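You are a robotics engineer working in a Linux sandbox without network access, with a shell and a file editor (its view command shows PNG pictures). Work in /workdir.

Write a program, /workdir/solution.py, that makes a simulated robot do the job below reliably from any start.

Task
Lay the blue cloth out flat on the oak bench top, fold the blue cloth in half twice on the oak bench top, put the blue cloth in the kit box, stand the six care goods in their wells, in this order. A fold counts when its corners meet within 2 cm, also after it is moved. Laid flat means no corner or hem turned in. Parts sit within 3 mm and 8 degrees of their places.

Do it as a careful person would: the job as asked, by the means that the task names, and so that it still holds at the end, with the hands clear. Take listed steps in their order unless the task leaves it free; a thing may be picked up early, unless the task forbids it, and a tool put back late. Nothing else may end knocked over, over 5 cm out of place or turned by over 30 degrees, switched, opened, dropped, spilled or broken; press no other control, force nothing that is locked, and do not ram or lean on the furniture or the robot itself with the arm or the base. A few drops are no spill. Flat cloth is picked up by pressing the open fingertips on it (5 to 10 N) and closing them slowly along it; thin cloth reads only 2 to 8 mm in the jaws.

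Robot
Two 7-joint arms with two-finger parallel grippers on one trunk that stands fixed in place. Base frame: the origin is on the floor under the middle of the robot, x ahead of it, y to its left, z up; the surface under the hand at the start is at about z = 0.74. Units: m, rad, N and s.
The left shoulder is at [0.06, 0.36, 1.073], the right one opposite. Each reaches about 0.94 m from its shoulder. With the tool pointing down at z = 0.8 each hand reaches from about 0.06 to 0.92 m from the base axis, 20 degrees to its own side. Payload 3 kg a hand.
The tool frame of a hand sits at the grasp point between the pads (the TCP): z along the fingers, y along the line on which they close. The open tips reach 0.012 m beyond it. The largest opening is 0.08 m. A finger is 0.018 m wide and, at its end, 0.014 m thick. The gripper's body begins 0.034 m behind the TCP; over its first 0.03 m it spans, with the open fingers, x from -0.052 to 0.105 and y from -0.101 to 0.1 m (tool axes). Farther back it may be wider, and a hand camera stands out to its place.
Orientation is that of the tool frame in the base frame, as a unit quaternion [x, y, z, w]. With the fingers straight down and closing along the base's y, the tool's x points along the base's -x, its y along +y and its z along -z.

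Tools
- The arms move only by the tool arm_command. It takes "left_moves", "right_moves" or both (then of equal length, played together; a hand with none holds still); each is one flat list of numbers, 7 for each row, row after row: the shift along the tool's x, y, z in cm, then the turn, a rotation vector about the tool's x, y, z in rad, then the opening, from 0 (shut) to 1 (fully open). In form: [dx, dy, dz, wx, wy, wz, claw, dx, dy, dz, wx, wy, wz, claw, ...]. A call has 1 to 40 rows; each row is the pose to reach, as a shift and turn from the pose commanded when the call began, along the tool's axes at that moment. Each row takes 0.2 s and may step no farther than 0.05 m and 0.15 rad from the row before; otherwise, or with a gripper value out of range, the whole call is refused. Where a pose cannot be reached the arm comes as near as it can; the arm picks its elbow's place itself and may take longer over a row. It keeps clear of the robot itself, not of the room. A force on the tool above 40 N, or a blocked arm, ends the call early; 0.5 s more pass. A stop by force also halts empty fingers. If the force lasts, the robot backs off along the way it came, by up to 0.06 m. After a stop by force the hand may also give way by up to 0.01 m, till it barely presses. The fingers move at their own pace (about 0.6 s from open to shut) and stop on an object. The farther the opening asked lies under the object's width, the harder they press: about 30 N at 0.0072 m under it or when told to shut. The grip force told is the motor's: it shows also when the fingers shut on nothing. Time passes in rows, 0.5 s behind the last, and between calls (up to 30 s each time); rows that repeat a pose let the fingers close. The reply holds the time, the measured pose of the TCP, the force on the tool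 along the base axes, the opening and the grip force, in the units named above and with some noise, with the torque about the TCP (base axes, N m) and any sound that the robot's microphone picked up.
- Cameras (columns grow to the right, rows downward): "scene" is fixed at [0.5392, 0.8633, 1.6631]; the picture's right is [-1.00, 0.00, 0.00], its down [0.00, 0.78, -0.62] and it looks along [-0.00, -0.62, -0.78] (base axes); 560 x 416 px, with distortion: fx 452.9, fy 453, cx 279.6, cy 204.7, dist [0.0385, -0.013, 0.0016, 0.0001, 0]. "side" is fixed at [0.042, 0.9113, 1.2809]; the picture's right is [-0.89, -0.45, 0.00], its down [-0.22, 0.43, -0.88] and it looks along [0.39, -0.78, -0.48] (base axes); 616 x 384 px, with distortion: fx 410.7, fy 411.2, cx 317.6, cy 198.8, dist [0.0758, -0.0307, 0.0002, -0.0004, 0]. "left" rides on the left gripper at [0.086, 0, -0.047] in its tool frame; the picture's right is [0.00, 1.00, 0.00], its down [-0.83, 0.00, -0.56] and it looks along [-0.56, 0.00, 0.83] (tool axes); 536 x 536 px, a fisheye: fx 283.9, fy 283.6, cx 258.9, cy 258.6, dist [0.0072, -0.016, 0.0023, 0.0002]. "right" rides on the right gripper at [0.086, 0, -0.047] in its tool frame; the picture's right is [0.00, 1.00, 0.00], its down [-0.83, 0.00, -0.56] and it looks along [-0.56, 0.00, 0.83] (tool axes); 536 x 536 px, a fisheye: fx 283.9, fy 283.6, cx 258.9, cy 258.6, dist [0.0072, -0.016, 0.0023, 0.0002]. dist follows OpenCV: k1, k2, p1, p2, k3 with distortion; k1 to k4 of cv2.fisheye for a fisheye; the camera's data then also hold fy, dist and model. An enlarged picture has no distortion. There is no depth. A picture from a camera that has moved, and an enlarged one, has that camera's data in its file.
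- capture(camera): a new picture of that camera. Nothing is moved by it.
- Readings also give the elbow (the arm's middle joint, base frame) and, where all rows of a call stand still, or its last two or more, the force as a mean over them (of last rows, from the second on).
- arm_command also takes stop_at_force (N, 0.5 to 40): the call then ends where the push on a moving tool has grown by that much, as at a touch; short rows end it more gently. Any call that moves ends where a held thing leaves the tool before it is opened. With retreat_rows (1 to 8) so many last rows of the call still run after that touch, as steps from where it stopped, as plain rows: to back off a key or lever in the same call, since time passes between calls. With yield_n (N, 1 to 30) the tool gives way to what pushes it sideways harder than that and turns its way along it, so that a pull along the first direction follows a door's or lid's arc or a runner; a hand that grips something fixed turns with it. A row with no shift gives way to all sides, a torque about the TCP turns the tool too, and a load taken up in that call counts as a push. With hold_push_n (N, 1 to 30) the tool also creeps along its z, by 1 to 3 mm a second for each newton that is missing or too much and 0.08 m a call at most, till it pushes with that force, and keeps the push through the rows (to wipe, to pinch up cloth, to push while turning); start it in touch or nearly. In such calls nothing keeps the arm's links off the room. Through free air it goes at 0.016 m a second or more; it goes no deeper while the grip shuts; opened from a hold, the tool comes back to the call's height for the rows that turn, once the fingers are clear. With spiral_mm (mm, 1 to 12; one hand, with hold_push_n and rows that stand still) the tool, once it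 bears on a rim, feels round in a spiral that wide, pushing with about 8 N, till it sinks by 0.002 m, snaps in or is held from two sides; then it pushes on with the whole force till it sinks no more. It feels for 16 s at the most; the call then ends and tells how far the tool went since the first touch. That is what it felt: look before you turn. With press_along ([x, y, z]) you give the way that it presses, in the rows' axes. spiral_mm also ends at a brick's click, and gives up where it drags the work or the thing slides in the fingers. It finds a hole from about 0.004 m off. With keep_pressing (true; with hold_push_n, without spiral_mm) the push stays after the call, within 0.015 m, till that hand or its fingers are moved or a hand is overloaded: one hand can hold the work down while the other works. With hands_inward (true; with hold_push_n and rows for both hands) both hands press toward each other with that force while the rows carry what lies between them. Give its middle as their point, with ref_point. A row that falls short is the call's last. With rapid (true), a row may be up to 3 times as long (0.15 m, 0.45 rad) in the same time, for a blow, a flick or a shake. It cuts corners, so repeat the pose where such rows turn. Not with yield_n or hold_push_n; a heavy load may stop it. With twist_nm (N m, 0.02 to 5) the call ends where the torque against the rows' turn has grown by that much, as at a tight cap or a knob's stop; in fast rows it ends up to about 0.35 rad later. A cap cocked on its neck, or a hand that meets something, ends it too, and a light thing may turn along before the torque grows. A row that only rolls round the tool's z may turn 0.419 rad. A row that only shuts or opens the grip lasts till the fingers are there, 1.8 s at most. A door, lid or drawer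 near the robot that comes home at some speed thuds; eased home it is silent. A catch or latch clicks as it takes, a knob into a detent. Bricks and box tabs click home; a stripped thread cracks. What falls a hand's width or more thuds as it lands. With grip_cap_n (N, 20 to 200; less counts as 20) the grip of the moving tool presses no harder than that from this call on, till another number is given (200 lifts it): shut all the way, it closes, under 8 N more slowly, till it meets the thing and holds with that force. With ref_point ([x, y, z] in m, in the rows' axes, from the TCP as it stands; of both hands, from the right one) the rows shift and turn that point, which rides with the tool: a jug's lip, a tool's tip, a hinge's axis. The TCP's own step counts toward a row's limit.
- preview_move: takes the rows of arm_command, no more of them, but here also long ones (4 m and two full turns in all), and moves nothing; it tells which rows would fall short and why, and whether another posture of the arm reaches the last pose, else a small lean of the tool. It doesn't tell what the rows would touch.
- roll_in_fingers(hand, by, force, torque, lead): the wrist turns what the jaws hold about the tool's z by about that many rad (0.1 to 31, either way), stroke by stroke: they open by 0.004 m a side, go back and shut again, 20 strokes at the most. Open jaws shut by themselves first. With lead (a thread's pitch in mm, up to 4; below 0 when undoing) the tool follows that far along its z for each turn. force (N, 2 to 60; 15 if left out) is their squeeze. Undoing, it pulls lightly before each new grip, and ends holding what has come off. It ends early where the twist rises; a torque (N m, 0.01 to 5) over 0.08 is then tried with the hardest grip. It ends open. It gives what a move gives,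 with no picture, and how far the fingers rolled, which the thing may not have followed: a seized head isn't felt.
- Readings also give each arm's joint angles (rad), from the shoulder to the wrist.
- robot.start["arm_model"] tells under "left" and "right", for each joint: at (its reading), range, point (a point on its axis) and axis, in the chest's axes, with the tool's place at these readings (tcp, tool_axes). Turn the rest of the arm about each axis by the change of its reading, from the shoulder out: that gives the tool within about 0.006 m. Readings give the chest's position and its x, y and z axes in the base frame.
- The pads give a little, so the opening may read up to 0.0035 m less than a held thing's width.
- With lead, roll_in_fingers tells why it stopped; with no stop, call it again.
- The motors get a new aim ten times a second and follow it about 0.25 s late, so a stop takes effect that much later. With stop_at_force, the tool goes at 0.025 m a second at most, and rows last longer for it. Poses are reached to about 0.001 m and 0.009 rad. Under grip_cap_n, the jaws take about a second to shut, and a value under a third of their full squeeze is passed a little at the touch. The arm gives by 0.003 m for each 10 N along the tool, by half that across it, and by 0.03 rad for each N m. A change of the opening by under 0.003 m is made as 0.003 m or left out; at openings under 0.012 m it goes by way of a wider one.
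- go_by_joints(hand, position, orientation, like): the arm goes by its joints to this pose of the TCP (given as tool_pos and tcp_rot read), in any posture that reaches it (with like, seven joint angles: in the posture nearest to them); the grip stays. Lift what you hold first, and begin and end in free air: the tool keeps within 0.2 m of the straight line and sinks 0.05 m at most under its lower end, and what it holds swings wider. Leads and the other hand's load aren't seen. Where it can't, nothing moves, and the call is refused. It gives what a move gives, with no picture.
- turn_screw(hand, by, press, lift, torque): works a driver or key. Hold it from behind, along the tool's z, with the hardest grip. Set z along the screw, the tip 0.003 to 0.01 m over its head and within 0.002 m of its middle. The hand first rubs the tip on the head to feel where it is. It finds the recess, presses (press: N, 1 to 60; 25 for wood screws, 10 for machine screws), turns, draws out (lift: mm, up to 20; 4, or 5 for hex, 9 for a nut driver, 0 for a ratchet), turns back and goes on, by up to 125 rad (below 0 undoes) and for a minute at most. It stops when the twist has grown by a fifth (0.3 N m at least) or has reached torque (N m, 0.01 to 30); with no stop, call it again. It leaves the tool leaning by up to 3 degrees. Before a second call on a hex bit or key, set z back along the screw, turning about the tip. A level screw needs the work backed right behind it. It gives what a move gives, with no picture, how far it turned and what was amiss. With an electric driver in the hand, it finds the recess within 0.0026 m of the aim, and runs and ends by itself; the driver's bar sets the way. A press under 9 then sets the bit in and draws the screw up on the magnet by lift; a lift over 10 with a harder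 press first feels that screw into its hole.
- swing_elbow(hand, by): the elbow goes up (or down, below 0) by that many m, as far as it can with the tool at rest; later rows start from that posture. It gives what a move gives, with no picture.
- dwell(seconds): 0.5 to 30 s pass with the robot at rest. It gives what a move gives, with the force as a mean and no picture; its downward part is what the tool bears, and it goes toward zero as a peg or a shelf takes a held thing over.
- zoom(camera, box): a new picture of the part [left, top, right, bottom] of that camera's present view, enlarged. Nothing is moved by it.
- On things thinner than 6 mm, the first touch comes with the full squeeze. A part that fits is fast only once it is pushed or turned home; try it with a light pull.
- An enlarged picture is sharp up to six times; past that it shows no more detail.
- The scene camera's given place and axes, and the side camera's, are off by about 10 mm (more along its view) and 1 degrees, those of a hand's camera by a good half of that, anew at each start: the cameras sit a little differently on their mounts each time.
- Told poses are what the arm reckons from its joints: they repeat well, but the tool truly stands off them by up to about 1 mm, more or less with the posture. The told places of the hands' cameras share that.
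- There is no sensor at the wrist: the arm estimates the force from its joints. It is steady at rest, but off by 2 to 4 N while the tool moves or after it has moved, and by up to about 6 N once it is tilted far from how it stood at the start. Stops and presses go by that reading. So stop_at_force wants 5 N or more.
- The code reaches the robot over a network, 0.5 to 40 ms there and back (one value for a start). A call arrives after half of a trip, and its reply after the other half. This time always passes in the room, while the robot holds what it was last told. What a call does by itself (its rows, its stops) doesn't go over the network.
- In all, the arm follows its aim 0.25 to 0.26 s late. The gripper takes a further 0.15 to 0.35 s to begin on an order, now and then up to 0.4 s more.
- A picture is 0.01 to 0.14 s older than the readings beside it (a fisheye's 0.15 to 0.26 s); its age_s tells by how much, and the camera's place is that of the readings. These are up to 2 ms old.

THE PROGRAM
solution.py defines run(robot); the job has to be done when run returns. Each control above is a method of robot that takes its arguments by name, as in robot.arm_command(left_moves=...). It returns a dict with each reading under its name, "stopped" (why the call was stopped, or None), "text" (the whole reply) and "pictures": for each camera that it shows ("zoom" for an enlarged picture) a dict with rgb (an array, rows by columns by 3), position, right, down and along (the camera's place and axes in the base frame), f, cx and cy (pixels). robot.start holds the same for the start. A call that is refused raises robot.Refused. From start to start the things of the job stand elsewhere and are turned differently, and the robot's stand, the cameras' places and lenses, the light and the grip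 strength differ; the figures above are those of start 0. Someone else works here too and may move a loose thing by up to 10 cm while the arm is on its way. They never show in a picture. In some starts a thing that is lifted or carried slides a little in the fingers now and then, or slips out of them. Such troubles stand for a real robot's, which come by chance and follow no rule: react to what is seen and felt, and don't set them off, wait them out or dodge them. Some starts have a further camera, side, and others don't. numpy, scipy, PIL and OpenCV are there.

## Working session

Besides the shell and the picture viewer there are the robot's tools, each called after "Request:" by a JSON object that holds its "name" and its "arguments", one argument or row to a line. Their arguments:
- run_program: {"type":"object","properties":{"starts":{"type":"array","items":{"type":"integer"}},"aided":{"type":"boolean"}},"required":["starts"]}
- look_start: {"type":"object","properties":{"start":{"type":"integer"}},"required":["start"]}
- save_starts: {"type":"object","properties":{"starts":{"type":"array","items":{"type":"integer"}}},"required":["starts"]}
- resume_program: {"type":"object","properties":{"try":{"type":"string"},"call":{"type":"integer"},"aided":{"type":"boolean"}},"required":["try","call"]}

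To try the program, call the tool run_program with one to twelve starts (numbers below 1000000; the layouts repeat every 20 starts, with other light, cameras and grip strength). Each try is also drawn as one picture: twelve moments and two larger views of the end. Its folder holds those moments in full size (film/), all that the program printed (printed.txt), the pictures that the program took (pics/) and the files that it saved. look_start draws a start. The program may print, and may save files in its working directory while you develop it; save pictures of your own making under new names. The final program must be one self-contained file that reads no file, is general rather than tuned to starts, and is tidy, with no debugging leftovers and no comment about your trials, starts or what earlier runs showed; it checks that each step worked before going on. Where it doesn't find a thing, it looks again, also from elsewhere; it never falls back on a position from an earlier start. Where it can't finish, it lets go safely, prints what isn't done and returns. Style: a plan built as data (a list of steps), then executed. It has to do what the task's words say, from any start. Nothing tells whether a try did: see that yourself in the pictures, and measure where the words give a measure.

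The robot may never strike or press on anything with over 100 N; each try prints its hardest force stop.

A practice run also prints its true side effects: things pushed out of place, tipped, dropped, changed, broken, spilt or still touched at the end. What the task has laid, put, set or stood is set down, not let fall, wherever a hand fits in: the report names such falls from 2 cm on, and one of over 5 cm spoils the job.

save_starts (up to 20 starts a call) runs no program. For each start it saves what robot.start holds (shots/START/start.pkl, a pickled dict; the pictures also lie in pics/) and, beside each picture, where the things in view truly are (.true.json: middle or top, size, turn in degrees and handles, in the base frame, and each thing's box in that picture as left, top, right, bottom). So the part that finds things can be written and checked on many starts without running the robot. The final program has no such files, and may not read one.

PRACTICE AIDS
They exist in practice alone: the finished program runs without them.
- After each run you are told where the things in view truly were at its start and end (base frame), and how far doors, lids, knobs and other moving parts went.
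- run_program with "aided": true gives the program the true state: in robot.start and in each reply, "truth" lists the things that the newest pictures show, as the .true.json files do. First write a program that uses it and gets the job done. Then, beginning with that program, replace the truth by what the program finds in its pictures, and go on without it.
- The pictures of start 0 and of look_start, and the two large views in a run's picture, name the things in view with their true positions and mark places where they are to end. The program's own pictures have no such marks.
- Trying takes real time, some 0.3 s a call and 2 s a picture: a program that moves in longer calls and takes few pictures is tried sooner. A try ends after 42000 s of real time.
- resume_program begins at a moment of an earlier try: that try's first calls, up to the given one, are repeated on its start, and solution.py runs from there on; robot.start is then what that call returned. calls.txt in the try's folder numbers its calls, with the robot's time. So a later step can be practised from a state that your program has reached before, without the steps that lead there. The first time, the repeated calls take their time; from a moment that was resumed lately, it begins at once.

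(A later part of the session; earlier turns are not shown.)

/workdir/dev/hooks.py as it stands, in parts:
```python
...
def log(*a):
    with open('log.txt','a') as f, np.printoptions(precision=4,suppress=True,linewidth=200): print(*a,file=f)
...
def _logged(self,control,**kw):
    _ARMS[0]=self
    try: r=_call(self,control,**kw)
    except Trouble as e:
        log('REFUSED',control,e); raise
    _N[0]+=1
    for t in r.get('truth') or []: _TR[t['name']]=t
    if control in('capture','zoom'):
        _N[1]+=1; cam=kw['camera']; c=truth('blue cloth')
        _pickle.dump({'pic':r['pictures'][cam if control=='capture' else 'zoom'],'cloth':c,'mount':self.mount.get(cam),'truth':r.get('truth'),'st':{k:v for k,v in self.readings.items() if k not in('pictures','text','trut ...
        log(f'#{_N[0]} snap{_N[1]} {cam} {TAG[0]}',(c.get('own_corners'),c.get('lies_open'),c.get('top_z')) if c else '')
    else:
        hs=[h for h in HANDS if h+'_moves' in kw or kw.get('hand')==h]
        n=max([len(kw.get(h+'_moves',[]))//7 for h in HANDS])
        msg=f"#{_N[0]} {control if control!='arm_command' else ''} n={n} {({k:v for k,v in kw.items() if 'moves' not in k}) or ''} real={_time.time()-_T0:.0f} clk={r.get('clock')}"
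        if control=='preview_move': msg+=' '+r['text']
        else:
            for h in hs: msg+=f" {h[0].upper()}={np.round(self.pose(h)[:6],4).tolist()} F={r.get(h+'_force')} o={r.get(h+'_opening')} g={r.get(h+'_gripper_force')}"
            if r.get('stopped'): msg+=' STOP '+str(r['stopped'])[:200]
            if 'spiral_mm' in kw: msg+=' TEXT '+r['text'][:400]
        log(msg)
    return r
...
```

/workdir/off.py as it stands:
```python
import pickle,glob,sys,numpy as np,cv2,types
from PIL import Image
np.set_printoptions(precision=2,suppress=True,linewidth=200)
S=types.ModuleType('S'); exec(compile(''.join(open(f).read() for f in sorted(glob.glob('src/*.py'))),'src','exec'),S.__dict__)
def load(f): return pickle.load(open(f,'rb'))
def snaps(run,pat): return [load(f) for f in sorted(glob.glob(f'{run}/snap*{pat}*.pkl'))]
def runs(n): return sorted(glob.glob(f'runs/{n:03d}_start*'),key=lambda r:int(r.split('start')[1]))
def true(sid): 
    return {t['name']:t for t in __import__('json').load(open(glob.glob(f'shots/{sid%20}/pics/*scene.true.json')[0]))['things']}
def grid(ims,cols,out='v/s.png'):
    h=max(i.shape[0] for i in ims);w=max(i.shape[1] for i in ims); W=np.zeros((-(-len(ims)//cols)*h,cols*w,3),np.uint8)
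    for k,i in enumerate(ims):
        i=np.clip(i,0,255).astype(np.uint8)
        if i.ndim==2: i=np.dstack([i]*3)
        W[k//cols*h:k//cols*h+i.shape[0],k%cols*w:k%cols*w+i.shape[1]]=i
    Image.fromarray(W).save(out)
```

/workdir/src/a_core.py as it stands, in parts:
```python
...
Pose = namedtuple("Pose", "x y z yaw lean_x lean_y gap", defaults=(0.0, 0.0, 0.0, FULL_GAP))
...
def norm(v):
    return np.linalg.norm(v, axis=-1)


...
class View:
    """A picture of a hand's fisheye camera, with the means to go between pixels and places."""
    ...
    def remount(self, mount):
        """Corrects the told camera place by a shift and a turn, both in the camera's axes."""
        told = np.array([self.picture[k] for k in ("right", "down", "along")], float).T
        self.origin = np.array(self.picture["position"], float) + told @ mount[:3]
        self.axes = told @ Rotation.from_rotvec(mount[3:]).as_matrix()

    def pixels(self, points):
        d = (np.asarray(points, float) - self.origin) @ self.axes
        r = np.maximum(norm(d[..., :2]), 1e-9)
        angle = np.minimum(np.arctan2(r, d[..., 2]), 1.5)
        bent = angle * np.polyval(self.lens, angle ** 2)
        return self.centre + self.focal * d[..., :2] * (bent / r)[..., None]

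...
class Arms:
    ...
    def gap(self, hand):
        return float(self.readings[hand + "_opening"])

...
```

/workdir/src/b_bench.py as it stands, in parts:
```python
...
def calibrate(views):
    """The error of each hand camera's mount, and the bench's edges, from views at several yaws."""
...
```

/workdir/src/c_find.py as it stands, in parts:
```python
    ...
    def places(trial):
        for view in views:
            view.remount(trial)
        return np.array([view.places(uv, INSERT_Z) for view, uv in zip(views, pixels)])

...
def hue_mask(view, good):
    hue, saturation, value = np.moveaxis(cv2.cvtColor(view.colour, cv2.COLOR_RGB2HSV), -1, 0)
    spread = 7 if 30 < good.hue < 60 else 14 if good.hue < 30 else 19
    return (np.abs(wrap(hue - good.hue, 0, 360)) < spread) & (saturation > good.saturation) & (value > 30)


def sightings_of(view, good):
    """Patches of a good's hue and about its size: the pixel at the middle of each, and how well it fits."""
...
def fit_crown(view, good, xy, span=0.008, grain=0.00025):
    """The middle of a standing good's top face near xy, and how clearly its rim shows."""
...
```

```bash
cd /workdir; cat > t7.py <<'E'
from off import *
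from scipy.optimize import least_squares
G={g.name:g for g in S.GOODS}
for r in runs(7):
    D=snaps(r,'_right'); L=snaps(r,'survey_left')
    if len(D)<10: continue
    V={'left':[S.View(d['pic']) for d in L[:4]],'right':[S.View(d['pic']) for d in D[:4]]}
    m0,e=S.calibrate(V); m0=m0['right']; m1=D[-1]['mount']
    obs=[]
    for d in D[4:]:
        v=S.View(d['pic'],m1)
        if d['st']['right_gripper_force']>5: continue
        for t in d['truth']:
            if t['name'] in G and t['tilt']==0:
                g=G[t['name']]; c=np.array(t['centre']); 
                if abs(c[2]-g.height/2-.74)>.002: continue
                top=np.r_[c[:2],.74+g.height]; uv=v.pixels(top)
                if S.norm(top-v.origin)>.22 or uv[1]>330 or uv[1]<30 or abs(uv[0]-260)>200: continue
                xy,sc=S.fit_crown(v,g,c[:2],span=.007)
                obs.append((v,v.pixels(np.r_[xy,top[2]]),top,g.name,sc))
    def res(m):
        o=[]
        for v,uv,top,_,_ in obs: v.remount(m); o.append(v.places(uv,top[2])-top[:2])
        return np.array(o)*1000
    f=least_squares(lambda m:np.r_[res(m).ravel(),(m-m1)/.01],m1,loss='cauchy',x_scale=.003).x
    print(r,len(obs),'\n cal',m0*1000,np.median(S.norm(res(m0))),'\n ref',m1*1000,np.median(S.norm(res(m1))),'\n fit',f*1000,np.median(S.norm(res(f))),'mean',np.median(res(f),0), 'lens',D[0]['pic']['f'],D[0]['pic']['cx'],D[0]['pic']['cy'])
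E
python3 t7.py
```

```text
runs/007_start2 45 
 cal [ 4.38 -1.42  3.12 -8.   -4.08  2.47] 1.8690360967881852 
 ref [ 3.97 -0.51  3.74 -8.   -4.52  2.19] 2.8391751655583533 
 fit [ 5.29  5.04 -5.57  6.38 -2.92  1.15] 0.7008684115994687 mean [-0.05 -0.07] lens 283.9 258.9 258.6
runs/007_start4 29 
 cal [-4.75 -0.24 10.86 -9.14 12.26  4.86] 2.5178552625704067 
 ref [-3.31 -0.03  8.75 -8.23 11.45  4.57] 3.0464710234277463 
 fit [-2.01  1.47 13.29 -2.71  7.4  -0.8 ] 1.173239613353854 mean [-0.91 -0.18] lens 283.9 258.9 258.6
runs/007_start6 24 
 cal [ 1.29  1.29  5.38 -0.09 -3.52 -5.45] 1.7095710095556504 
 ref [ 0.82 -0.31  4.93 -2.56 -3.07 -4.53] 1.062967035039342 
 fit [ 1.64 -0.26  4.69 -1.9  -2.98 -4.54] 0.5346778842280813 mean [0.07 0.04] lens 283.9 258.9 258.6
runs/007_start8 53 
 cal [-2.57 -6.55 -8.87  5.83  7.58 -6.63] 1.5377788791104363 
 ref [ -1.29  -6.09 -14.12   6.82   8.37  -6.61] 2.460817465726619 
 fit [-1.07 -5.83 -9.93  9.8   2.59 -5.25] 0.962634443933238 mean [ 0.13 -0.01] lens 283.9 258.9 258.6
runs/007_start9 44 
 cal [ 3.92  5.69 -3.64 10.88  2.3   9.86] 2.486564444807013 
 ref [ 3.61  5.81 -5.94 10.48  1.66  9.03] 1.8193802431378456 
 fit [ 2.64  5.27 -5.44  7.24 -2.02  9.69] 0.9688026474162544 mean [-0.04  0.22] lens 283.9 258.9 258.6
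runs/007_start12 44 
 cal [ 3.27  1.51 -0.59 -8.37 -0.72  2.79] 1.0384432349291413 
 ref [ 2.38  2.44 -1.35 -6.7   0.53  3.88] 1.2597244172191622 
 fit [  6.03   4.08  -2.23  -3.05 -13.33 -14.93] 0.8690284036366922 mean [-0.06 -0.07] lens 283.9 258.9 258.6
runs/007_start16 34 
 cal [-0.81  4.57 -1.59  4.56 -2.67 -5.37] 3.144716417345942 
 ref [ 0.2   4.85 -5.15  4.   -1.84 -5.09] 4.2145010484916465 
 fit [  0.78   8.98  -7.71   2.15  -6.14 -14.32] 1.2988664411554447 mean [-0.19  0.12] lens 283.9 258.9 258.6
```

```bash
cd /workdir; grep -n '' runs/007_start2/log.txt | grep '#' | sed -n '112,176p' | grep -v snap | cut -c1-200
```

```text
157:#112  n=6  real=377 clk=152.8 R=[0.5911, -0.3882, 0.8999, 0.022, 0.006, -0.0039] F=[-1.1, -1.9, -0.2] o=0.0194 g=28.6
160:#114  n=2  real=383 clk=154.6 R=[0.5091, -0.3904, 0.9009, 0.022, -0.004, 0.004] F=[-2.9, -0.7, 0.7] o=0.0194 g=29.2
162:#116  n=3  real=390 clk=156.6 R=[0.507, -0.393, 0.8141, 0.014, 0.002, -0.002] F=[-1.8, 0.7, 1.1] o=0.0194 g=29.6
163:#117  n=1  real=393 clk=157.3 R=[0.5081, -0.391, 0.8154, 0.022, 0.002, -0.004] F=[-2.4, -0.3, -0.1] o=0.0194 g=28.5
164:#118  n=14 {'stop_at_force': 6} real=399 clk=159.2 R=[0.5083, -0.3911, 0.8027, 0.022, -0.0001, 0.008] F=[-2.0, 1.2, 2.5] o=0.0194 g=29.5 STOP stopped in row 7 (right hand): the force on the tool c
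165:#119  n=2 {'hold_push_n': 10, 'spiral_mm': 4, 'press_along': [8.798794565144704e-05, -0.007998904150131436, 0.9999680043833996]} real=409 clk=162.1 R=[0.5079, -0.3902, 0.7847, 0.02, -0.006, 0.0019
178:#120  n=1  real=413 clk=163.2 R=[0.5079, -0.3902, 0.7847, 0.02, -0.006, 0.0019] F=[-1.5, 0.6, 1.1] o=0.0292 g=0.0
179:#121  n=4  real=418 clk=165.3 R=[0.5086, -0.3894, 0.899, 0.02, -0.006, 0.0019] F=[-1.9, -0.8, 1.5] o=0.0292 g=0.1
180:#122  n=5  real=426 clk=167.6 R=[0.5229, -0.3672, 1.0337, -0.002, -0.4007, 0.0004] F=[-2.4, 0.0, 1.1] o=0.0796 g=0.0
183:#124  n=8  real=433 clk=170.0 R=[0.3604, -0.4043, 0.9001, -0.0561, -0.0999, 0.0088] F=[-1.0, 0.6, 0.5] o=0.0295 g=0.1
185:#126  n=3  real=439 clk=171.9 R=[0.432, -0.4106, 0.8807, -0.0661, -0.0961, 0.0012] F=[-0.8, -0.2, 0.1] o=0.0295 g=0.1
188:#128  n=4  real=446 clk=174.2 R=[0.3572, -0.405, 0.8997, -0.0641, -0.1038, 0.0093] F=[-1.9, 0.5, 1.2] o=0.0295 g=0.1
190:#130  n=3  real=453 clk=176.2 R=[0.4319, -0.4114, 0.8803, -0.0641, -0.1001, 0.0012] F=[-1.7, 0.6, 2.1] o=0.0295 g=0.0
193:#132  n=4  real=460 clk=178.5 R=[0.3573, -0.4046, 0.8999, -0.0741, -0.0997, 0.0117] F=[-0.6, 0.8, 1.3] o=0.0295 g=0.1
195:#134  n=3  real=466 clk=180.5 R=[0.431, -0.4114, 0.8798, -0.0641, -0.098, 0.0031] F=[-1.9, 0.2, 0.3] o=0.0295 g=0.1
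198:#136  n=4  real=471 clk=182.1 R=[0.3561, -0.4051, 0.9, -0.0761, -0.1037, 0.012] F=[-1.1, -0.5, 2.5] o=0.0295 g=0.0
200:#138  n=3  real=475 clk=183.4 R=[0.4319, -0.4093, 0.8799, -0.0641, -0.098, 0.0031] F=[-2.6, -0.7, 1.6] o=0.0295 g=0.1
205:#141  n=1  real=481 clk=184.6 R=[0.4318, -0.4095, 0.8799, -0.0641, -0.098, 0.0031] F=[-2.4, -0.5, 1.3] o=0.0497 g=0.1
206:#142  n=1  real=483 clk=185.4 R=[0.4318, -0.4099, 0.9007, -0.0641, -0.096, 0.0031] F=[-2.0, -0.8, -1.4] o=0.0497 g=0.1
207:#143  n=5  real=486 clk=186.9 R=[0.5219, -0.3659, 1.033, 0.0041, -0.4007, -0.0008] F=[-3.0, 1.2, 1.3] o=0.0796 g=0.0
210:#145  n=8  real=493 clk=189.2 R=[0.3587, -0.4034, 0.8999, -0.0641, -0.1018, 0.0093] F=[-3.0, -1.9, 0.9] o=0.0302 g=0.1
212:#147  n=3  real=497 clk=190.5 R=[0.4319, -0.4088, 0.8801, -0.0541, -0.1021, 0.0008] F=[-1.4, -0.5, 1.9] o=0.0302 g=0.1
215:#149  n=4  real=502 clk=192.2 R=[0.3561, -0.4053, 0.9003, -0.0621, -0.0978, 0.009] F=[-2.6, -0.4, 1.2] o=0.0302 g=0.2
217:#151  n=3  real=507 clk=193.4 R=[0.4324, -0.4113, 0.8795, -0.0701, -0.0998, 0.0095] F=[-1.0, -0.4, 0.0] o=0.0302 g=0.0
220:#153  n=4  real=512 clk=195.0 R=[0.3559, -0.4052, 0.9004, -0.0701, -0.0941, -0.0007] F=[-1.6, 0.3, 1.8] o=0.0302 g=0.1
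222:#155  n=3  real=517 clk=196.3 R=[0.4331, -0.4109, 0.879, -0.0621, -0.1018, 0.0112] F=[-2.5, -0.3, 1.0] o=0.0302 g=0.1
225:#157  n=4  real=526 clk=197.9 R=[0.3563, -0.4052, 0.9008, -0.0721, -0.0998, 0.0096] F=[-1.9, 0.1, -0.3] o=0.0302 g=0.0
227:#159  n=3  real=530 clk=199.2 R=[0.4329, -0.4104, 0.8799, -0.0621, -0.1001, 0.0011] F=[-3.6, -1.6, 0.5] o=0.0302 g=0.0
232:#162  n=1  real=536 clk=200.5 R=[0.4324, -0.4104, 0.8795, -0.0621, -0.1001, 0.0011] F=[-3.3, -1.2, 0.7] o=0.05 g=0.0
233:#163  n=1  real=539 clk=201.2 R=[0.4322, -0.4105, 0.9007, -0.0621, -0.0981, 0.001] F=[-1.3, 1.1, -1.5] o=0.05 g=0.1
234:#164  n=5  real=551 clk=203.5 R=[0.5231, -0.3677, 1.0322, -0.0, -0.4007, 0.004] F=[-1.2, -0.8, -0.4] o=0.0799 g=0.1
237:#166  n=10  real=571 clk=206.9 R=[0.2891, -0.3221, 0.9004, 0.0431, -0.4492, -0.0238] F=[-2.0, -0.4, 0.1] o=0.0472 g=0.1
239:#168  n=3  real=581 clk=208.2 R=[0.3376, -0.3198, 0.8797, 0.0452, -0.4537, -0.0163] F=[-3.1, 0.1, 2.2] o=0.0472 g=0.1
242:#170  n=2  real=589 clk=209.3 R=[0.2843, -0.3224, 0.8342, 0.0431, -0.4453, -0.0237] F=[-1.7, -0.5, 2.5] o=0.0472 g=0.0
243:#171  n=6  real=597 clk=211.0 R=[0.2851, -0.3212, 0.7853, 0.0452, -0.4517, -0.0163] F=[-2.6, -0.2, 1.3] o=0.0468 g=0.1 STOP stopped in row 6 (right hand): the force on the tool passed its limit at
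246:#173  n=1  real=606 clk=212.3 R=[0.2852, -0.3212, 0.7854, 0.0452, -0.4517, -0.0163] F=[-2.7, 0.1, 0.6] o=0.05 g=0.0
247:#174  n=3  real=611 clk=213.4 R=[0.2852, -0.3217, 0.8994, 0.0451, -0.4474, -0.0161] F=[-0.6, 0.5, 0.8] o=0.05 g=0.1
248:#175  n=9  real=620 clk=215.8 R=[0.5237, -0.3657, 1.0323, 0.0041, -0.4109, 0.0012] F=[-4.1, -1.0, 0.4] o=0.0799 g=0.1
```

View /workdir/runs/007_start2/film.png

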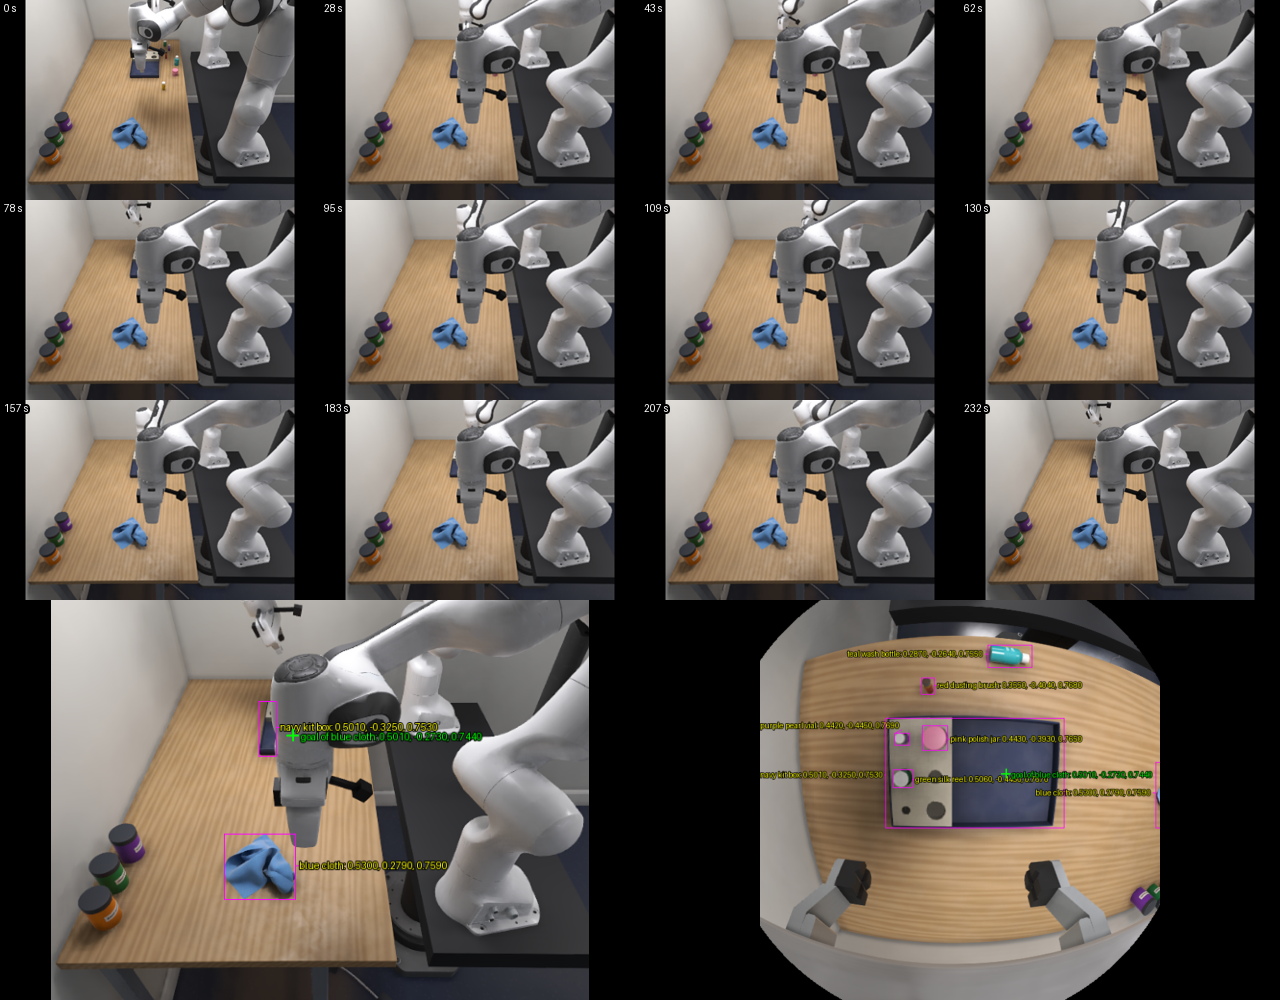

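```bash
cd /workdir; cat > t8.py <<'E'
from off import *
r=sys.argv[1]; name=sys.argv[2]; last=None
for f in sorted(glob.glob(r+'/snap*.pkl')):
    d=load(f); t=[t for t in d['truth'] if t['name'].startswith(name)]
    s=(t[0]['centre'],t[0]['tilt']) if t else None
    if s!=last: print(f.split('/')[-1],d['st']['clock'],s)
    last=s
E
python3 t8.py runs/007_start2 yellow; python3 t8.py runs/007_start2 teal; ls runs/007_start2/film; grep -n 'snap' runs/007_start2/log.txt | cut -c1-40 | sed -n '36,44p;58,66p'
```

```text
snap001_survey_left.pkl 0.0 ([0.377, -0.058, 0.768], 0)
snap014_pink_right.pkl 52.5 ([0.5, -0.537, 0.768], 0)
snap035_yellow_right.pkl 152.8 ([0.59, -0.388, 0.888], 1)
snap036_yellow_right.pkl 154.6 ([0.507, -0.39, 0.888], 1)
snap037_red_right.pkl 167.6 ([0.517, -0.397, 1.023], 23)
snap038_red_right.pkl 170.0 ([0.357, -0.409, 0.888], 6)
snap039_red_right.pkl 171.9 ([0.429, -0.415, 0.869], 6)
snap040_red_right.pkl 174.2 ([0.354, -0.409, 0.888], 6)
snap041_red_right.pkl 176.2 ([0.429, -0.416, 0.868], 6)
snap042_red_right.pkl 178.5 ([0.354, -0.409, 0.888], 6)
snap043_red_right.pkl 180.5 ([0.428, -0.416, 0.868], 6)
snap044_red_right.pkl 182.1 ([0.353, -0.409, 0.888], 6)
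snap045_red_right.pkl 183.4 ([0.429, -0.414, 0.868], 6)
snap047_red_right.pkl 186.9 ([0.516, -0.395, 1.022], 23)
snap048_red_right.pkl 189.2 ([0.355, -0.408, 0.888], 6)
snap049_red_right.pkl 190.5 ([0.429, -0.413, 0.868], 6)
snap050_red_right.pkl 192.2 ([0.353, -0.41, 0.888], 6)
snap051_red_right.pkl 193.4 ([0.429, -0.416, 0.867], 6)
snap052_red_right.pkl 195.0 ([0.353, -0.41, 0.888], 5)
snap053_red_right.pkl 196.3 ([0.43, -0.415, 0.867], 6)
snap054_red_right.pkl 197.9 ([0.353, -0.41, 0.889], 6)
snap055_red_right.pkl 199.2 ([0.43, -0.415, 0.868], 6)
snap056_red_right.pkl 199.2 ([0.429, -0.415, 0.868], 6)
snap057_teal_right.pkl 203.5 ([0.517, -0.397, 1.021], 23)
snap058_teal_right.pkl 206.9 ([0.283, -0.336, 0.89], 26)
snap059_teal_right.pkl 208.2 ([0.332, -0.333, 0.869], 26)
snap060_teal_right.pkl 211.0 ([0.144, -0.652, 0.01], 90)
snap061_teal_right.pkl 215.8 ([0.192, -0.659, 0.01], 90)
snap001_survey_left.pkl 0.0 ([0.283, -0.321, 0.775], 0)
snap060_teal_right.pkl 211.0 ([0.287, -0.265, 0.755], 90)
snap061_teal_right.pkl 215.8 ([0.287, -0.264, 0.755], 90)
00_0s.png
01_28s.png
02_43s.png
03_62s.png
04_78s.png
05_95s.png
06_109s.png
07_130s.png
08_157s.png
09_183s.png
10_207s.png
11_232s.png
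161:#115 snap36 right yellow ([[0.459, 0
181:#123 snap37 right red ([[0.459, 0.33
184:#125 snap38 right red ([[0.459, 0.33
186:#127 snap39 right red ([[0.459, 0.33
189:#129 snap40 right red ([[0.459, 0.33
191:#131 snap41 right red ([[0.459, 0.33
194:#133 snap42 right red ([[0.459, 0.33
196:#135 snap43 right red ([[0.459, 0.33
199:#137 snap44 right red ([[0.459, 0.33
238:#167 snap58 right teal ([[0.459, 0.3
240:#169 snap59 right teal ([[0.459, 0.3
245:#172 snap60 right teal ([[0.459, 0.3
249:#176 snap61 right teal ([[0.459, 0.3
252:#178 snap62 right teal ([[0.459, 0.3
254:#180 snap63 right teal ([[0.459, 0.3
257:#182 snap64 right teal ([[0.459, 0.3
259:#184 snap65 right teal ([[0.459, 0.3
262:#186 snap66 right teal ([[0.459, 0.3
```

```bash
cd /workdir; cat > lg.sh <<'E'
#!/bin/sh
# lg.sh RUN START : non-call lines of a log
grep -v '^#\|^left_\|^right_\|^left\|^righ' runs/$1_start$2/log.txt | sed 's/np.float64//g; s/Pose(.*yaw=(\(.\{5\}\).*lean_x=(\(.\{5\}\).*lean_y=(\(.\{5\}\).*gap[^)]*)/yaw \1 \2 \3/' | cut -c1-${3:-170}
E
chmod +x lg.sh; sed -i "s/if 'spiral_mm' in kw: msg+=' TEXT '+r\['text'\]\[:400\]//" dev/hooks.py; for s in 8 9 12 16; do echo == $s; ./lg.sh 007 $s | grep -B3 TROUBLE; done; for s in 2 4 6 8 9 12 16; do echo $s $(grep -c spiral_mm runs/007_start$s/log.txt) $(grep -c '^seat' runs/007_start$s/log.txt); done; grep -h "stop_at_force" runs/007_start9/log.txt | cut -c1-170
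```

```text
== 8
aim teal wash bottle aslant [-2.5  -4.75] hue [-1.75 -1.  ] true [0.4842 1.5976] yaw 1.202 0.0), 0.0), free 0.049000000000000044
aim teal wash bottle aslant [-1.75 -4.75] hue [-1. -1.] true [0.9602 1.6544] yaw 1.202 0.0), 0.0), free 0.049000000000000044
aim teal wash bottle aslant [-2.5 -5. ] hue [-1.75 -1.25] true [0.6837 1.3099] yaw 1.203 0.0), 0.0), free 0.049000000000000044
TROUBLE the teal wash bottle does not seem to stand upright
--
aim teal wash bottle aslant [-2.  -4.5] hue [-1.25 -1.  ] true [0.9666 1.6302] yaw 1.202 0.0), 0.0), free 0.049000000000000044
aim teal wash bottle aslant [-3.   -4.25] hue [-2.  -0.5] true [0.6441 1.9056] yaw 1.203 0.0), 0.0), free 0.049000000000000044
aim teal wash bottle aslant [-2.25 -4.75] hue [-1.5 -1. ] true [0.8137 1.3731] yaw 1.202 0.0), 0.0), free 0.049000000000000044
TROUBLE the teal wash bottle does not seem to stand upright
--
aim teal wash bottle aslant [-2.   -4.25] hue [-1.25 -0.5 ] true [1.1467 1.9162] yaw 1.202 0.0), 0.0), free 0.049000000000000044
aim teal wash bottle aslant [-3.25 -5.  ] hue [-2.5 -1.5] true [0.0656 1.3235] yaw 1.203 0.0), 0.0), free 0.049000000000000044
aim teal wash bottle aslant [-2.5  -4.75] hue [-1.75 -1.  ] true [0.9055 1.026 ] yaw 1.201 0.0), 0.0), free 0.049000000000000044
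TROUBLE the teal wash bottle does not seem to stand upright
== 9
aim pink polish jar aslant [ 0.5 -0.5] hue [3.25 1.  ] true [ 0.9216 -1.7649] yaw 0.450 0.0), 0.0), free 0.014469533226886483
missing []
aim pink polish jar aslant [ 0.25 -0.25] hue [ 7.5  -2.75] true [ 0.3581 -1.7496] yaw -0.30 0.0), -0.0) free 0.018000000000000016
TROUBLE the pink polish jar is not in the fingers
--
aim teal wash bottle aslant [-4.75 -2.25] hue [-2.75 -1.25] true [ 0.4957 -1.7514] yaw 0.523 0.0), 0.0), free 0.049000000000000044
aim teal wash bottle aslant [-4.75 -2.25] hue [-2.5  -1.25] true [ 0.4565 -1.8799] yaw 0.524 0.0), 0.0), free 0.049000000000000044
aim teal wash bottle aslant [-4.25 -1.5 ] hue [-2.  -0.5] true [ 0.9621 -1.0791] yaw 0.524 0.0), 0.0), free 0.049000000000000044
TROUBLE the teal wash bottle does not seem to stand upright
--
aim teal wash bottle aslant [-4.75 -2.25] hue [-2.5 -1. ] true [ 0.4442 -1.5613] yaw 0.525 0.0), 0.0), free 0.049000000000000044
aim teal wash bottle aslant [-4.25 -1.5 ] hue [-2.25 -0.25] true [ 1.2298 -0.6439] yaw 0.523 0.0), 0.0), free 0.049000000000000044
aim teal wash bottle aslant [-5.5  -2.25] hue [-3.25 -1.  ] true [ 0.3564 -1.5662] yaw 0.521 0.0), 0.0), free 0.049000000000000044
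TROUBLE the teal wash bottle does not seem to stand upright
== 12
aim teal wash bottle aslant [-5.75 -1.75] hue [-2.25 -1.25] true [0.0856 0.9289] yaw 0.164 0.0), 0.0), free 0.01710641223451504
aim teal wash bottle aslant [-5.75 -1.  ] hue [-2.25 -0.5 ] true [0.5087 1.1247] yaw 0.164 0.0), 0.0), free 0.017109238549232575
aim teal wash bottle aslant [-5.   -2.25] hue [-1.75 -1.75] true [0.1517 0.2172] yaw 0.164 0.0), 0.0), free 0.017571282118912977
TROUBLE the teal wash bottle does not seem to stand upright
--
aim teal wash bottle aslant [-5.75 -1.  ] hue [-2.25 -0.5 ] true [0.1036 1.1307] yaw 0.164 0.0), 0.0), free 0.017023526012939133
aim teal wash bottle aslant [-5.75 -1.5 ] hue [-2.5 -1. ] true [0.4712 0.7829] yaw 0.164 0.0), 0.0), free 0.017176317075933242
aim teal wash bottle aslant [-5.25 -1.25] hue [-1.75 -0.75] true [0.3075 1.1124] yaw 0.165 0.0), 0.0), free 0.01745287412232291
TROUBLE the teal wash bottle does not seem to stand upright
== 16
seat green silk reel short -0.19999999999997797 off [0.4059 0.8026]
missing []
aim purple pearl vial aslant [-0.25 -3.  ] hue [-0.25 -6.25] true [  0.9455 -12.4069] yaw -1.55 0.008 -0.55 free 0.007107714043650404
TROUBLE the well of the purple pearl vial is not to be seen
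--
aim purple pearl vial aslant [-5.   -3.25] hue [ 0.5  -5.75] true [ 3.2442 -4.7229] yaw -1.14 0.0), -0.0) free 0.013258192319455983
aim purple pearl vial aslant [-3.25 -5.75] hue [ 0. -9.] true [ 1.3732 -8.333 ] yaw -1.34 0.0), -0.0) free 0.017064930135286496
aim purple pearl vial aslant [-2.   -5.25] hue [ 1.   -9.25] true [ 2.2867 -8.8502] yaw -1.33 0.0), -0.0) free 0.01349706146355052
TROUBLE the purple pearl vial does not seem to stand upright
--
aim teal wash bottle aslant [-4.75 -1.75] hue [-3.   -0.75] true [ 2.3334 -0.5593] yaw 0.350 0.0), 0.0), free 0.038169351582276904
aim teal wash bottle aslant [-3.75 -1.5 ] hue [-2.  -0.5] true [ 2.7002 -0.4854] yaw 0.352 0.0), 0.0), free 0.038466562642732884
aim teal wash bottle aslant [-5.   -0.25] hue [-3.    0.75] true [2.0699 0.4968] yaw 0.352 0.0), 0.0), free 0.03883544419875488
TROUBLE the teal wash bottle does not seem to stand upright
2 3 4
4 4 6
6 3 4
8 1 5
9 5 5
12 2 5
16 2 5
#30  n=8 {'stop_at_force': 6} real=103 clk=46.7 R=[0.4917, -0.5362, 0.7823, -0.301, 0.002, -0.0003] F=[0.8, -0.3, 0.8] o=0.0363 g=33.0 STOP stopped in row 8 (right hand):
#67  n=14 {'stop_at_force': 6} real=200 clk=88.9 R=[0.4918, -0.3857, 0.8049, 0.022, -0.0, 0.002] F=[1.1, -0.9, 0.5] o=0.0365 g=32.7 STOP stopped in row 6 (right hand): th
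#90  n=14 {'stop_at_force': 6} real=277 clk=118.5 R=[0.5573, -0.4382, 0.8037, -0.0704, -0.2041, 0.0112] F=[0.2, -0.3, 0.7] o=0.0239 g=33.2 STOP stopped in row 7 (right ha
#113  n=14 {'stop_at_force': 6} real=359 clk=147.2 R=[0.4925, -0.4363, 0.8023, -0.6941, -0.0019, 0.0007] F=[1.0, -0.1, 0.2] o=0.0156 g=33.1 STOP stopped in row 7 (right h
#136  n=14 {'stop_at_force': 6} real=490 clk=190.4 R=[0.558, -0.3838, 0.8037, 0.03, -0.098, 0.0005] F=[1.1, -0.4, 0.1] o=0.0199 g=33.3 STOP stopped in row 6 (right hand):
#157  n=14 {'stop_at_force': 6} real=558 clk=216.0 R=[0.6147, -0.436, 0.8028, -0.06, -0.0001, -0.002] F=[1.9, -0.7, 0.6] o=0.0123 g=33.2 STOP stopped in row 7 (right hand
```

```bash
cd /workdir; grep -B6 'TROUBLE the well' runs/007_start6/log.txt runs/007_start16/log.txt | grep snap | cut -c1-60;  grep -B6 'TROUBLE the pink' runs/007_start9/log.txt | cut -c1-150; ls runs/007_start9 | grep teal | head -4
```

```text
runs/007_start6/log.txt-#65 snap22 right green ([[0.374, 0.2
runs/007_start6/log.txt-#67 snap23 right green ([[0.374, 0.2
runs/007_start6/log.txt-#69 snap24 right green ([[0.374, 0.2
runs/007_start6/log.txt-#148 snap49 right red ([[0.374, 0.26
runs/007_start6/log.txt-#150 snap50 right red ([[0.374, 0.26
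runs/007_start6/log.txt-#152 snap51 right red ([[0.374, 0.26
runs/007_start16/log.txt-#70 snap25 right purple ([[0.49, 0.
runs/007_start16/log.txt-#72 snap26 right purple ([[0.49, 0.
runs/007_start16/log.txt-#74 snap27 right purple ([[0.49, 0.
#40 snap17 right pink ([[0.508, 0.314, 0.753], [0.561, 0.233, 0.741], [0.592, 0.089, 0.741], [0.651, 0.296, 0.741]], 0.31, 0.789)
aim pink polish jar aslant [ 0.25 -0.25] hue [ 7.5  -2.75] true [ 0.3581 -1.7496] Pose(x=np.float64(0.49141781561402353), y=np.float64(-0.537021296921
#41  n=3  real=132 clk=60.6 R=[0.4901, -0.5342, 0.806, -0.3033, 0.0017, -0.0023] F=[1.9, -0.5, 1.2] o=0.054 g=0.1
#42  n=4  real=134 clk=62.0 R=[0.4919, -0.5337, 0.7815, -0.3033, -0.0003, -0.002] F=[0.8, -1.2, -0.4] o=0.054 g=0.1
#43  n=1  real=136 clk=62.7 R=[0.4903, -0.5349, 0.7803, -0.303, 0.0055, 0.0093] F=[1.9, -0.5, 1.0] o=0.054 g=0.1
#44  n=1  real=138 clk=64.0 R=[0.4904, -0.5347, 0.7803, -0.303, 0.0055, 0.0093] F=[1.9, -0.4, 1.0] o=0.0 g=24.4
TROUBLE the pink polish jar is not in the fingers
snap048_teal_right.pkl
snap049_teal_right.pkl
snap050_teal_right.pkl
snap051_teal_right.pkl
```

```bash
cd /workdir; cat > sh2.py <<'E'
from off import *
# sh2.py cols size run:snap ...
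cols,size=int(sys.argv[1]),int(sys.argv[2]); ims=[]
for a in sys.argv[3:]:
    r,ns=a.split(':')
    for n in ns.split(','):
        f=glob.glob(f'runs/{r.replace("/","_start")}/snap{int(n):03d}*')[0]; im=np.asarray(load(f)['pic']['rgb']); im=cv2.resize(im,(size,size*im.shape[0]//im.shape[1]),interpolation=cv2.INTER_AREA).copy()
        cv2.putText(im,f'{r}:{n}',(4,14),0,.45,(255,255,0),1); ims.append(im)
grid(ims,cols)
E
python3 sh2.py 3 460 007/6:22,49 007/16:25 007/9:49,50,17
```

```text
(no output)
```

View /workdir/v/s.png

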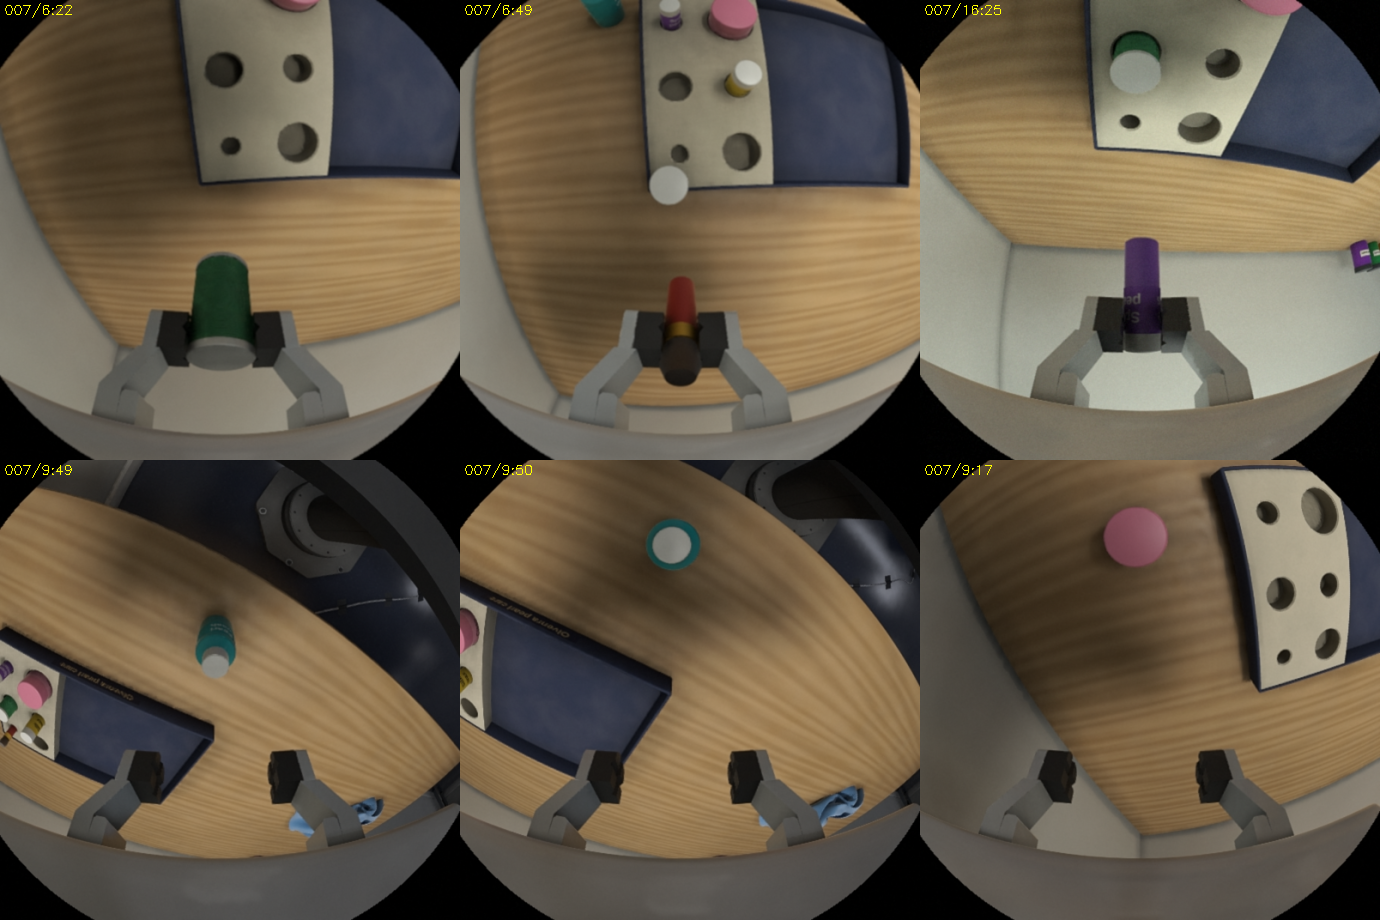

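```bash
cd /workdir; cat > t9.py <<'E'
from off import *
from collections import defaultdict
G={g.name:g for g in S.GOODS}; W=defaultdict(list); H=defaultdict(list); miss=defaultdict(lambda:[0,0])
for r in runs(7):
    for d in snaps(r,'_right')[1:]:
        if d['st']['right_gripper_force']>5: continue
        v=S.View(d['pic'],d['mount']); hsv=cv2.cvtColor(v.colour,cv2.COLOR_RGB2HSV)
        for t in d['truth']:
            if t['name'] in G and t['tilt']==0:
                g=G[t['name']]; c=np.array(t['centre'])
                if abs(c[2]-g.height/2-.74)>.002: continue
                top=np.r_[c[:2],.74+g.height]; uv=v.pixels(top)
                if uv[1]>330 or uv[1]<30 or abs(uv[0]-260)>200: continue
                off=S.norm((top-v.origin)[:2])
                if off<.02 and v.origin[2]<.94 and len(W[g.name])<8:
                    ws=np.arange(.6,1.2,.04)*g.crown; sc=[S.fit_crown(v,g._replace(crown=w),c[:2],span=.005)[1] for w in ws]; W[g.name].append(ws[np.argmax(sc)]*1000)
                s=[p for p,f in S.sightings_of(v,g) if S.norm(v.places(p,.74+g.band/2)-c[:2])<.025]
                k=(g.name,int(off/(v.origin[2]-.76)*5)); miss[k][1]+=1; miss[k][0]+=not s
for k in W: print(k,np.array(W[k]))
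for g in G: print(g,[(k[1],tuple(miss[k])) for k in sorted(miss) if k[0]==g])
E
python3 t9.py
```

```text
yellow wax stick [19.2 20.  20.  20.8 20.  20.8 20.8 20. ]
pink polish jar [36.48 39.52 39.52 38.   38.   38.   38.   38.  ]
purple pearl vial [16.   16.64 16.64 16.   16.   16.64]
red dusting brush [11.2  11.2   9.52 11.2   9.52 11.2  11.2  11.2 ]
green silk reel [26. 25. 26. 25.]
teal wash bottle [20.  19.2 20.8 20.8 20.8 20.8 20.8 20.8]
pink polish jar [(0, (0, 11)), (1, (0, 6)), (2, (0, 22)), (3, (0, 6)), (4, (0, 2)), (5, (0, 1)), (6, (0, 2))]
green silk reel [(0, (7, 7)), (1, (0, 12)), (2, (0, 23)), (3, (0, 12)), (4, (0, 4)), (5, (0, 1))]
purple pearl vial [(0, (10, 10)), (1, (7, 11)), (2, (8, 26)), (3, (5, 17)), (4, (0, 3)), (5, (1, 1))]
yellow wax stick [(0, (17, 17)), (1, (2, 12)), (2, (3, 59)), (3, (1, 7)), (4, (0, 2)), (6, (0, 1))]
red dusting brush [(0, (19, 20)), (1, (0, 22)), (2, (0, 65)), (3, (0, 11)), (4, (0, 6)), (5, (0, 1))]
teal wash bottle [(0, (0, 45)), (1, (0, 35)), (2, (0, 85)), (3, (0, 22)), (4, (0, 2))]
```

```bash
cd /workdir; cat > t9.py <<'E'
from off import *
g=[g for g in S.GOODS if g.name.startswith('purple')][0]; ims=[]
for r in runs(7):
    for d in snaps(r,'_right')[1:]:
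        if d['st']['right_gripper_force']>5: continue
        v=S.View(d['pic'],d['mount']); hsv=cv2.cvtColor(v.colour,cv2.COLOR_RGB2HSV)
        for t in d['truth']:
            if t['name']==g.name and t['tilt']==0:
                c=np.array(t['centre'])
                if abs(c[2]-g.height/2-.74)>.002: continue
                uv=v.pixels(c); off=S.norm((c-v.origin)[:2])/(v.origin[2]-.76)
                if uv[1]>330 or uv[1]<30 or abs(uv[0]-260)>220 or off<.25: continue
                s=[p for p,f in S.sightings_of(v,g) if S.norm(v.places(p,.74+g.band/2)-c[:2])<.025]
                if not s:
                    x,y=uv.astype(int); m=S.hue_mask(v,g); a=np.hstack([v.colour[y-25:y+25,x-25:x+25],np.dstack([m[y-25:y+25,x-25:x+25]*255.]*3)]); ims.append(cv2.resize(a,None,fx=2,fy=2,interpolation=0))
                    h=hsv[y-12:y+12,x-12:x+12].reshape(-1,3); h=h[(h[:,0]>230)&(h[:,0]<330)]; print(r[-7:],round(off,2),len(h),np.median(h,0) if len(h) else '',m[y-12:y+12,x-12:x+12].sum())
grid(ims,6)
E
python3 t9.py
```

```text
_start2 0.29 90 [314.19   0.38  87.31] 0
_start2 0.46 273 [306.71   0.35  85.39] 62
_start4 0.65 81 [315.91   0.34 110.47] 0
_start4 0.59 81 [323.85   0.36 104.57] 0
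_start4 1.03 345 [309.79   0.37  97.07] 40
_start4 0.99 107 [315.01   0.37 111.55] 0
_start4 0.42 90 [311.38   0.33  98.74] 7
_start4 0.77 382 [308.84   0.36  83.8 ] 66
_start4 0.43 236 [320.08   0.31 106.29] 0
_start4 1.0 111 [314.92   0.38 109.03] 0
_start4 0.41 83 [313.8    0.34  98.75] 4
_start4 0.99 119 [312.31   0.37 112.58] 0
_start4 0.42 83 [316.46   0.35 102.2 ] 0
_start4 0.99 109 [315.1    0.37 106.67] 0
_start4 0.42 96 [311.82   0.33 102.09] 10
_start7 0.73 77 [314.33   0.35 117.73] 0
_start7 1.15 178 [304.32   0.36 108.16] 60
_start7 0.69 83 [314.55   0.32 109.07] 0
_start8 1.12 293 [304.48   0.33  97.15] 100
_start8 0.32 206 [313.02   0.26 118.91] 0
_start9 0.4 65 [307.09   0.32 111.7 ] 18
_start9 1.18 289 [309.57   0.44  92.38] 30
_start9 0.37 71 [311.94   0.29 111.86] 1
_start9 0.37 77 [311.36   0.3  115.49] 6
_start9 0.63 310 [311.03   0.43  90.04] 29
_start9 0.37 78 [310.38   0.29 114.08] 5
_start9 0.37 67 [313.56   0.31 113.05] 0
```

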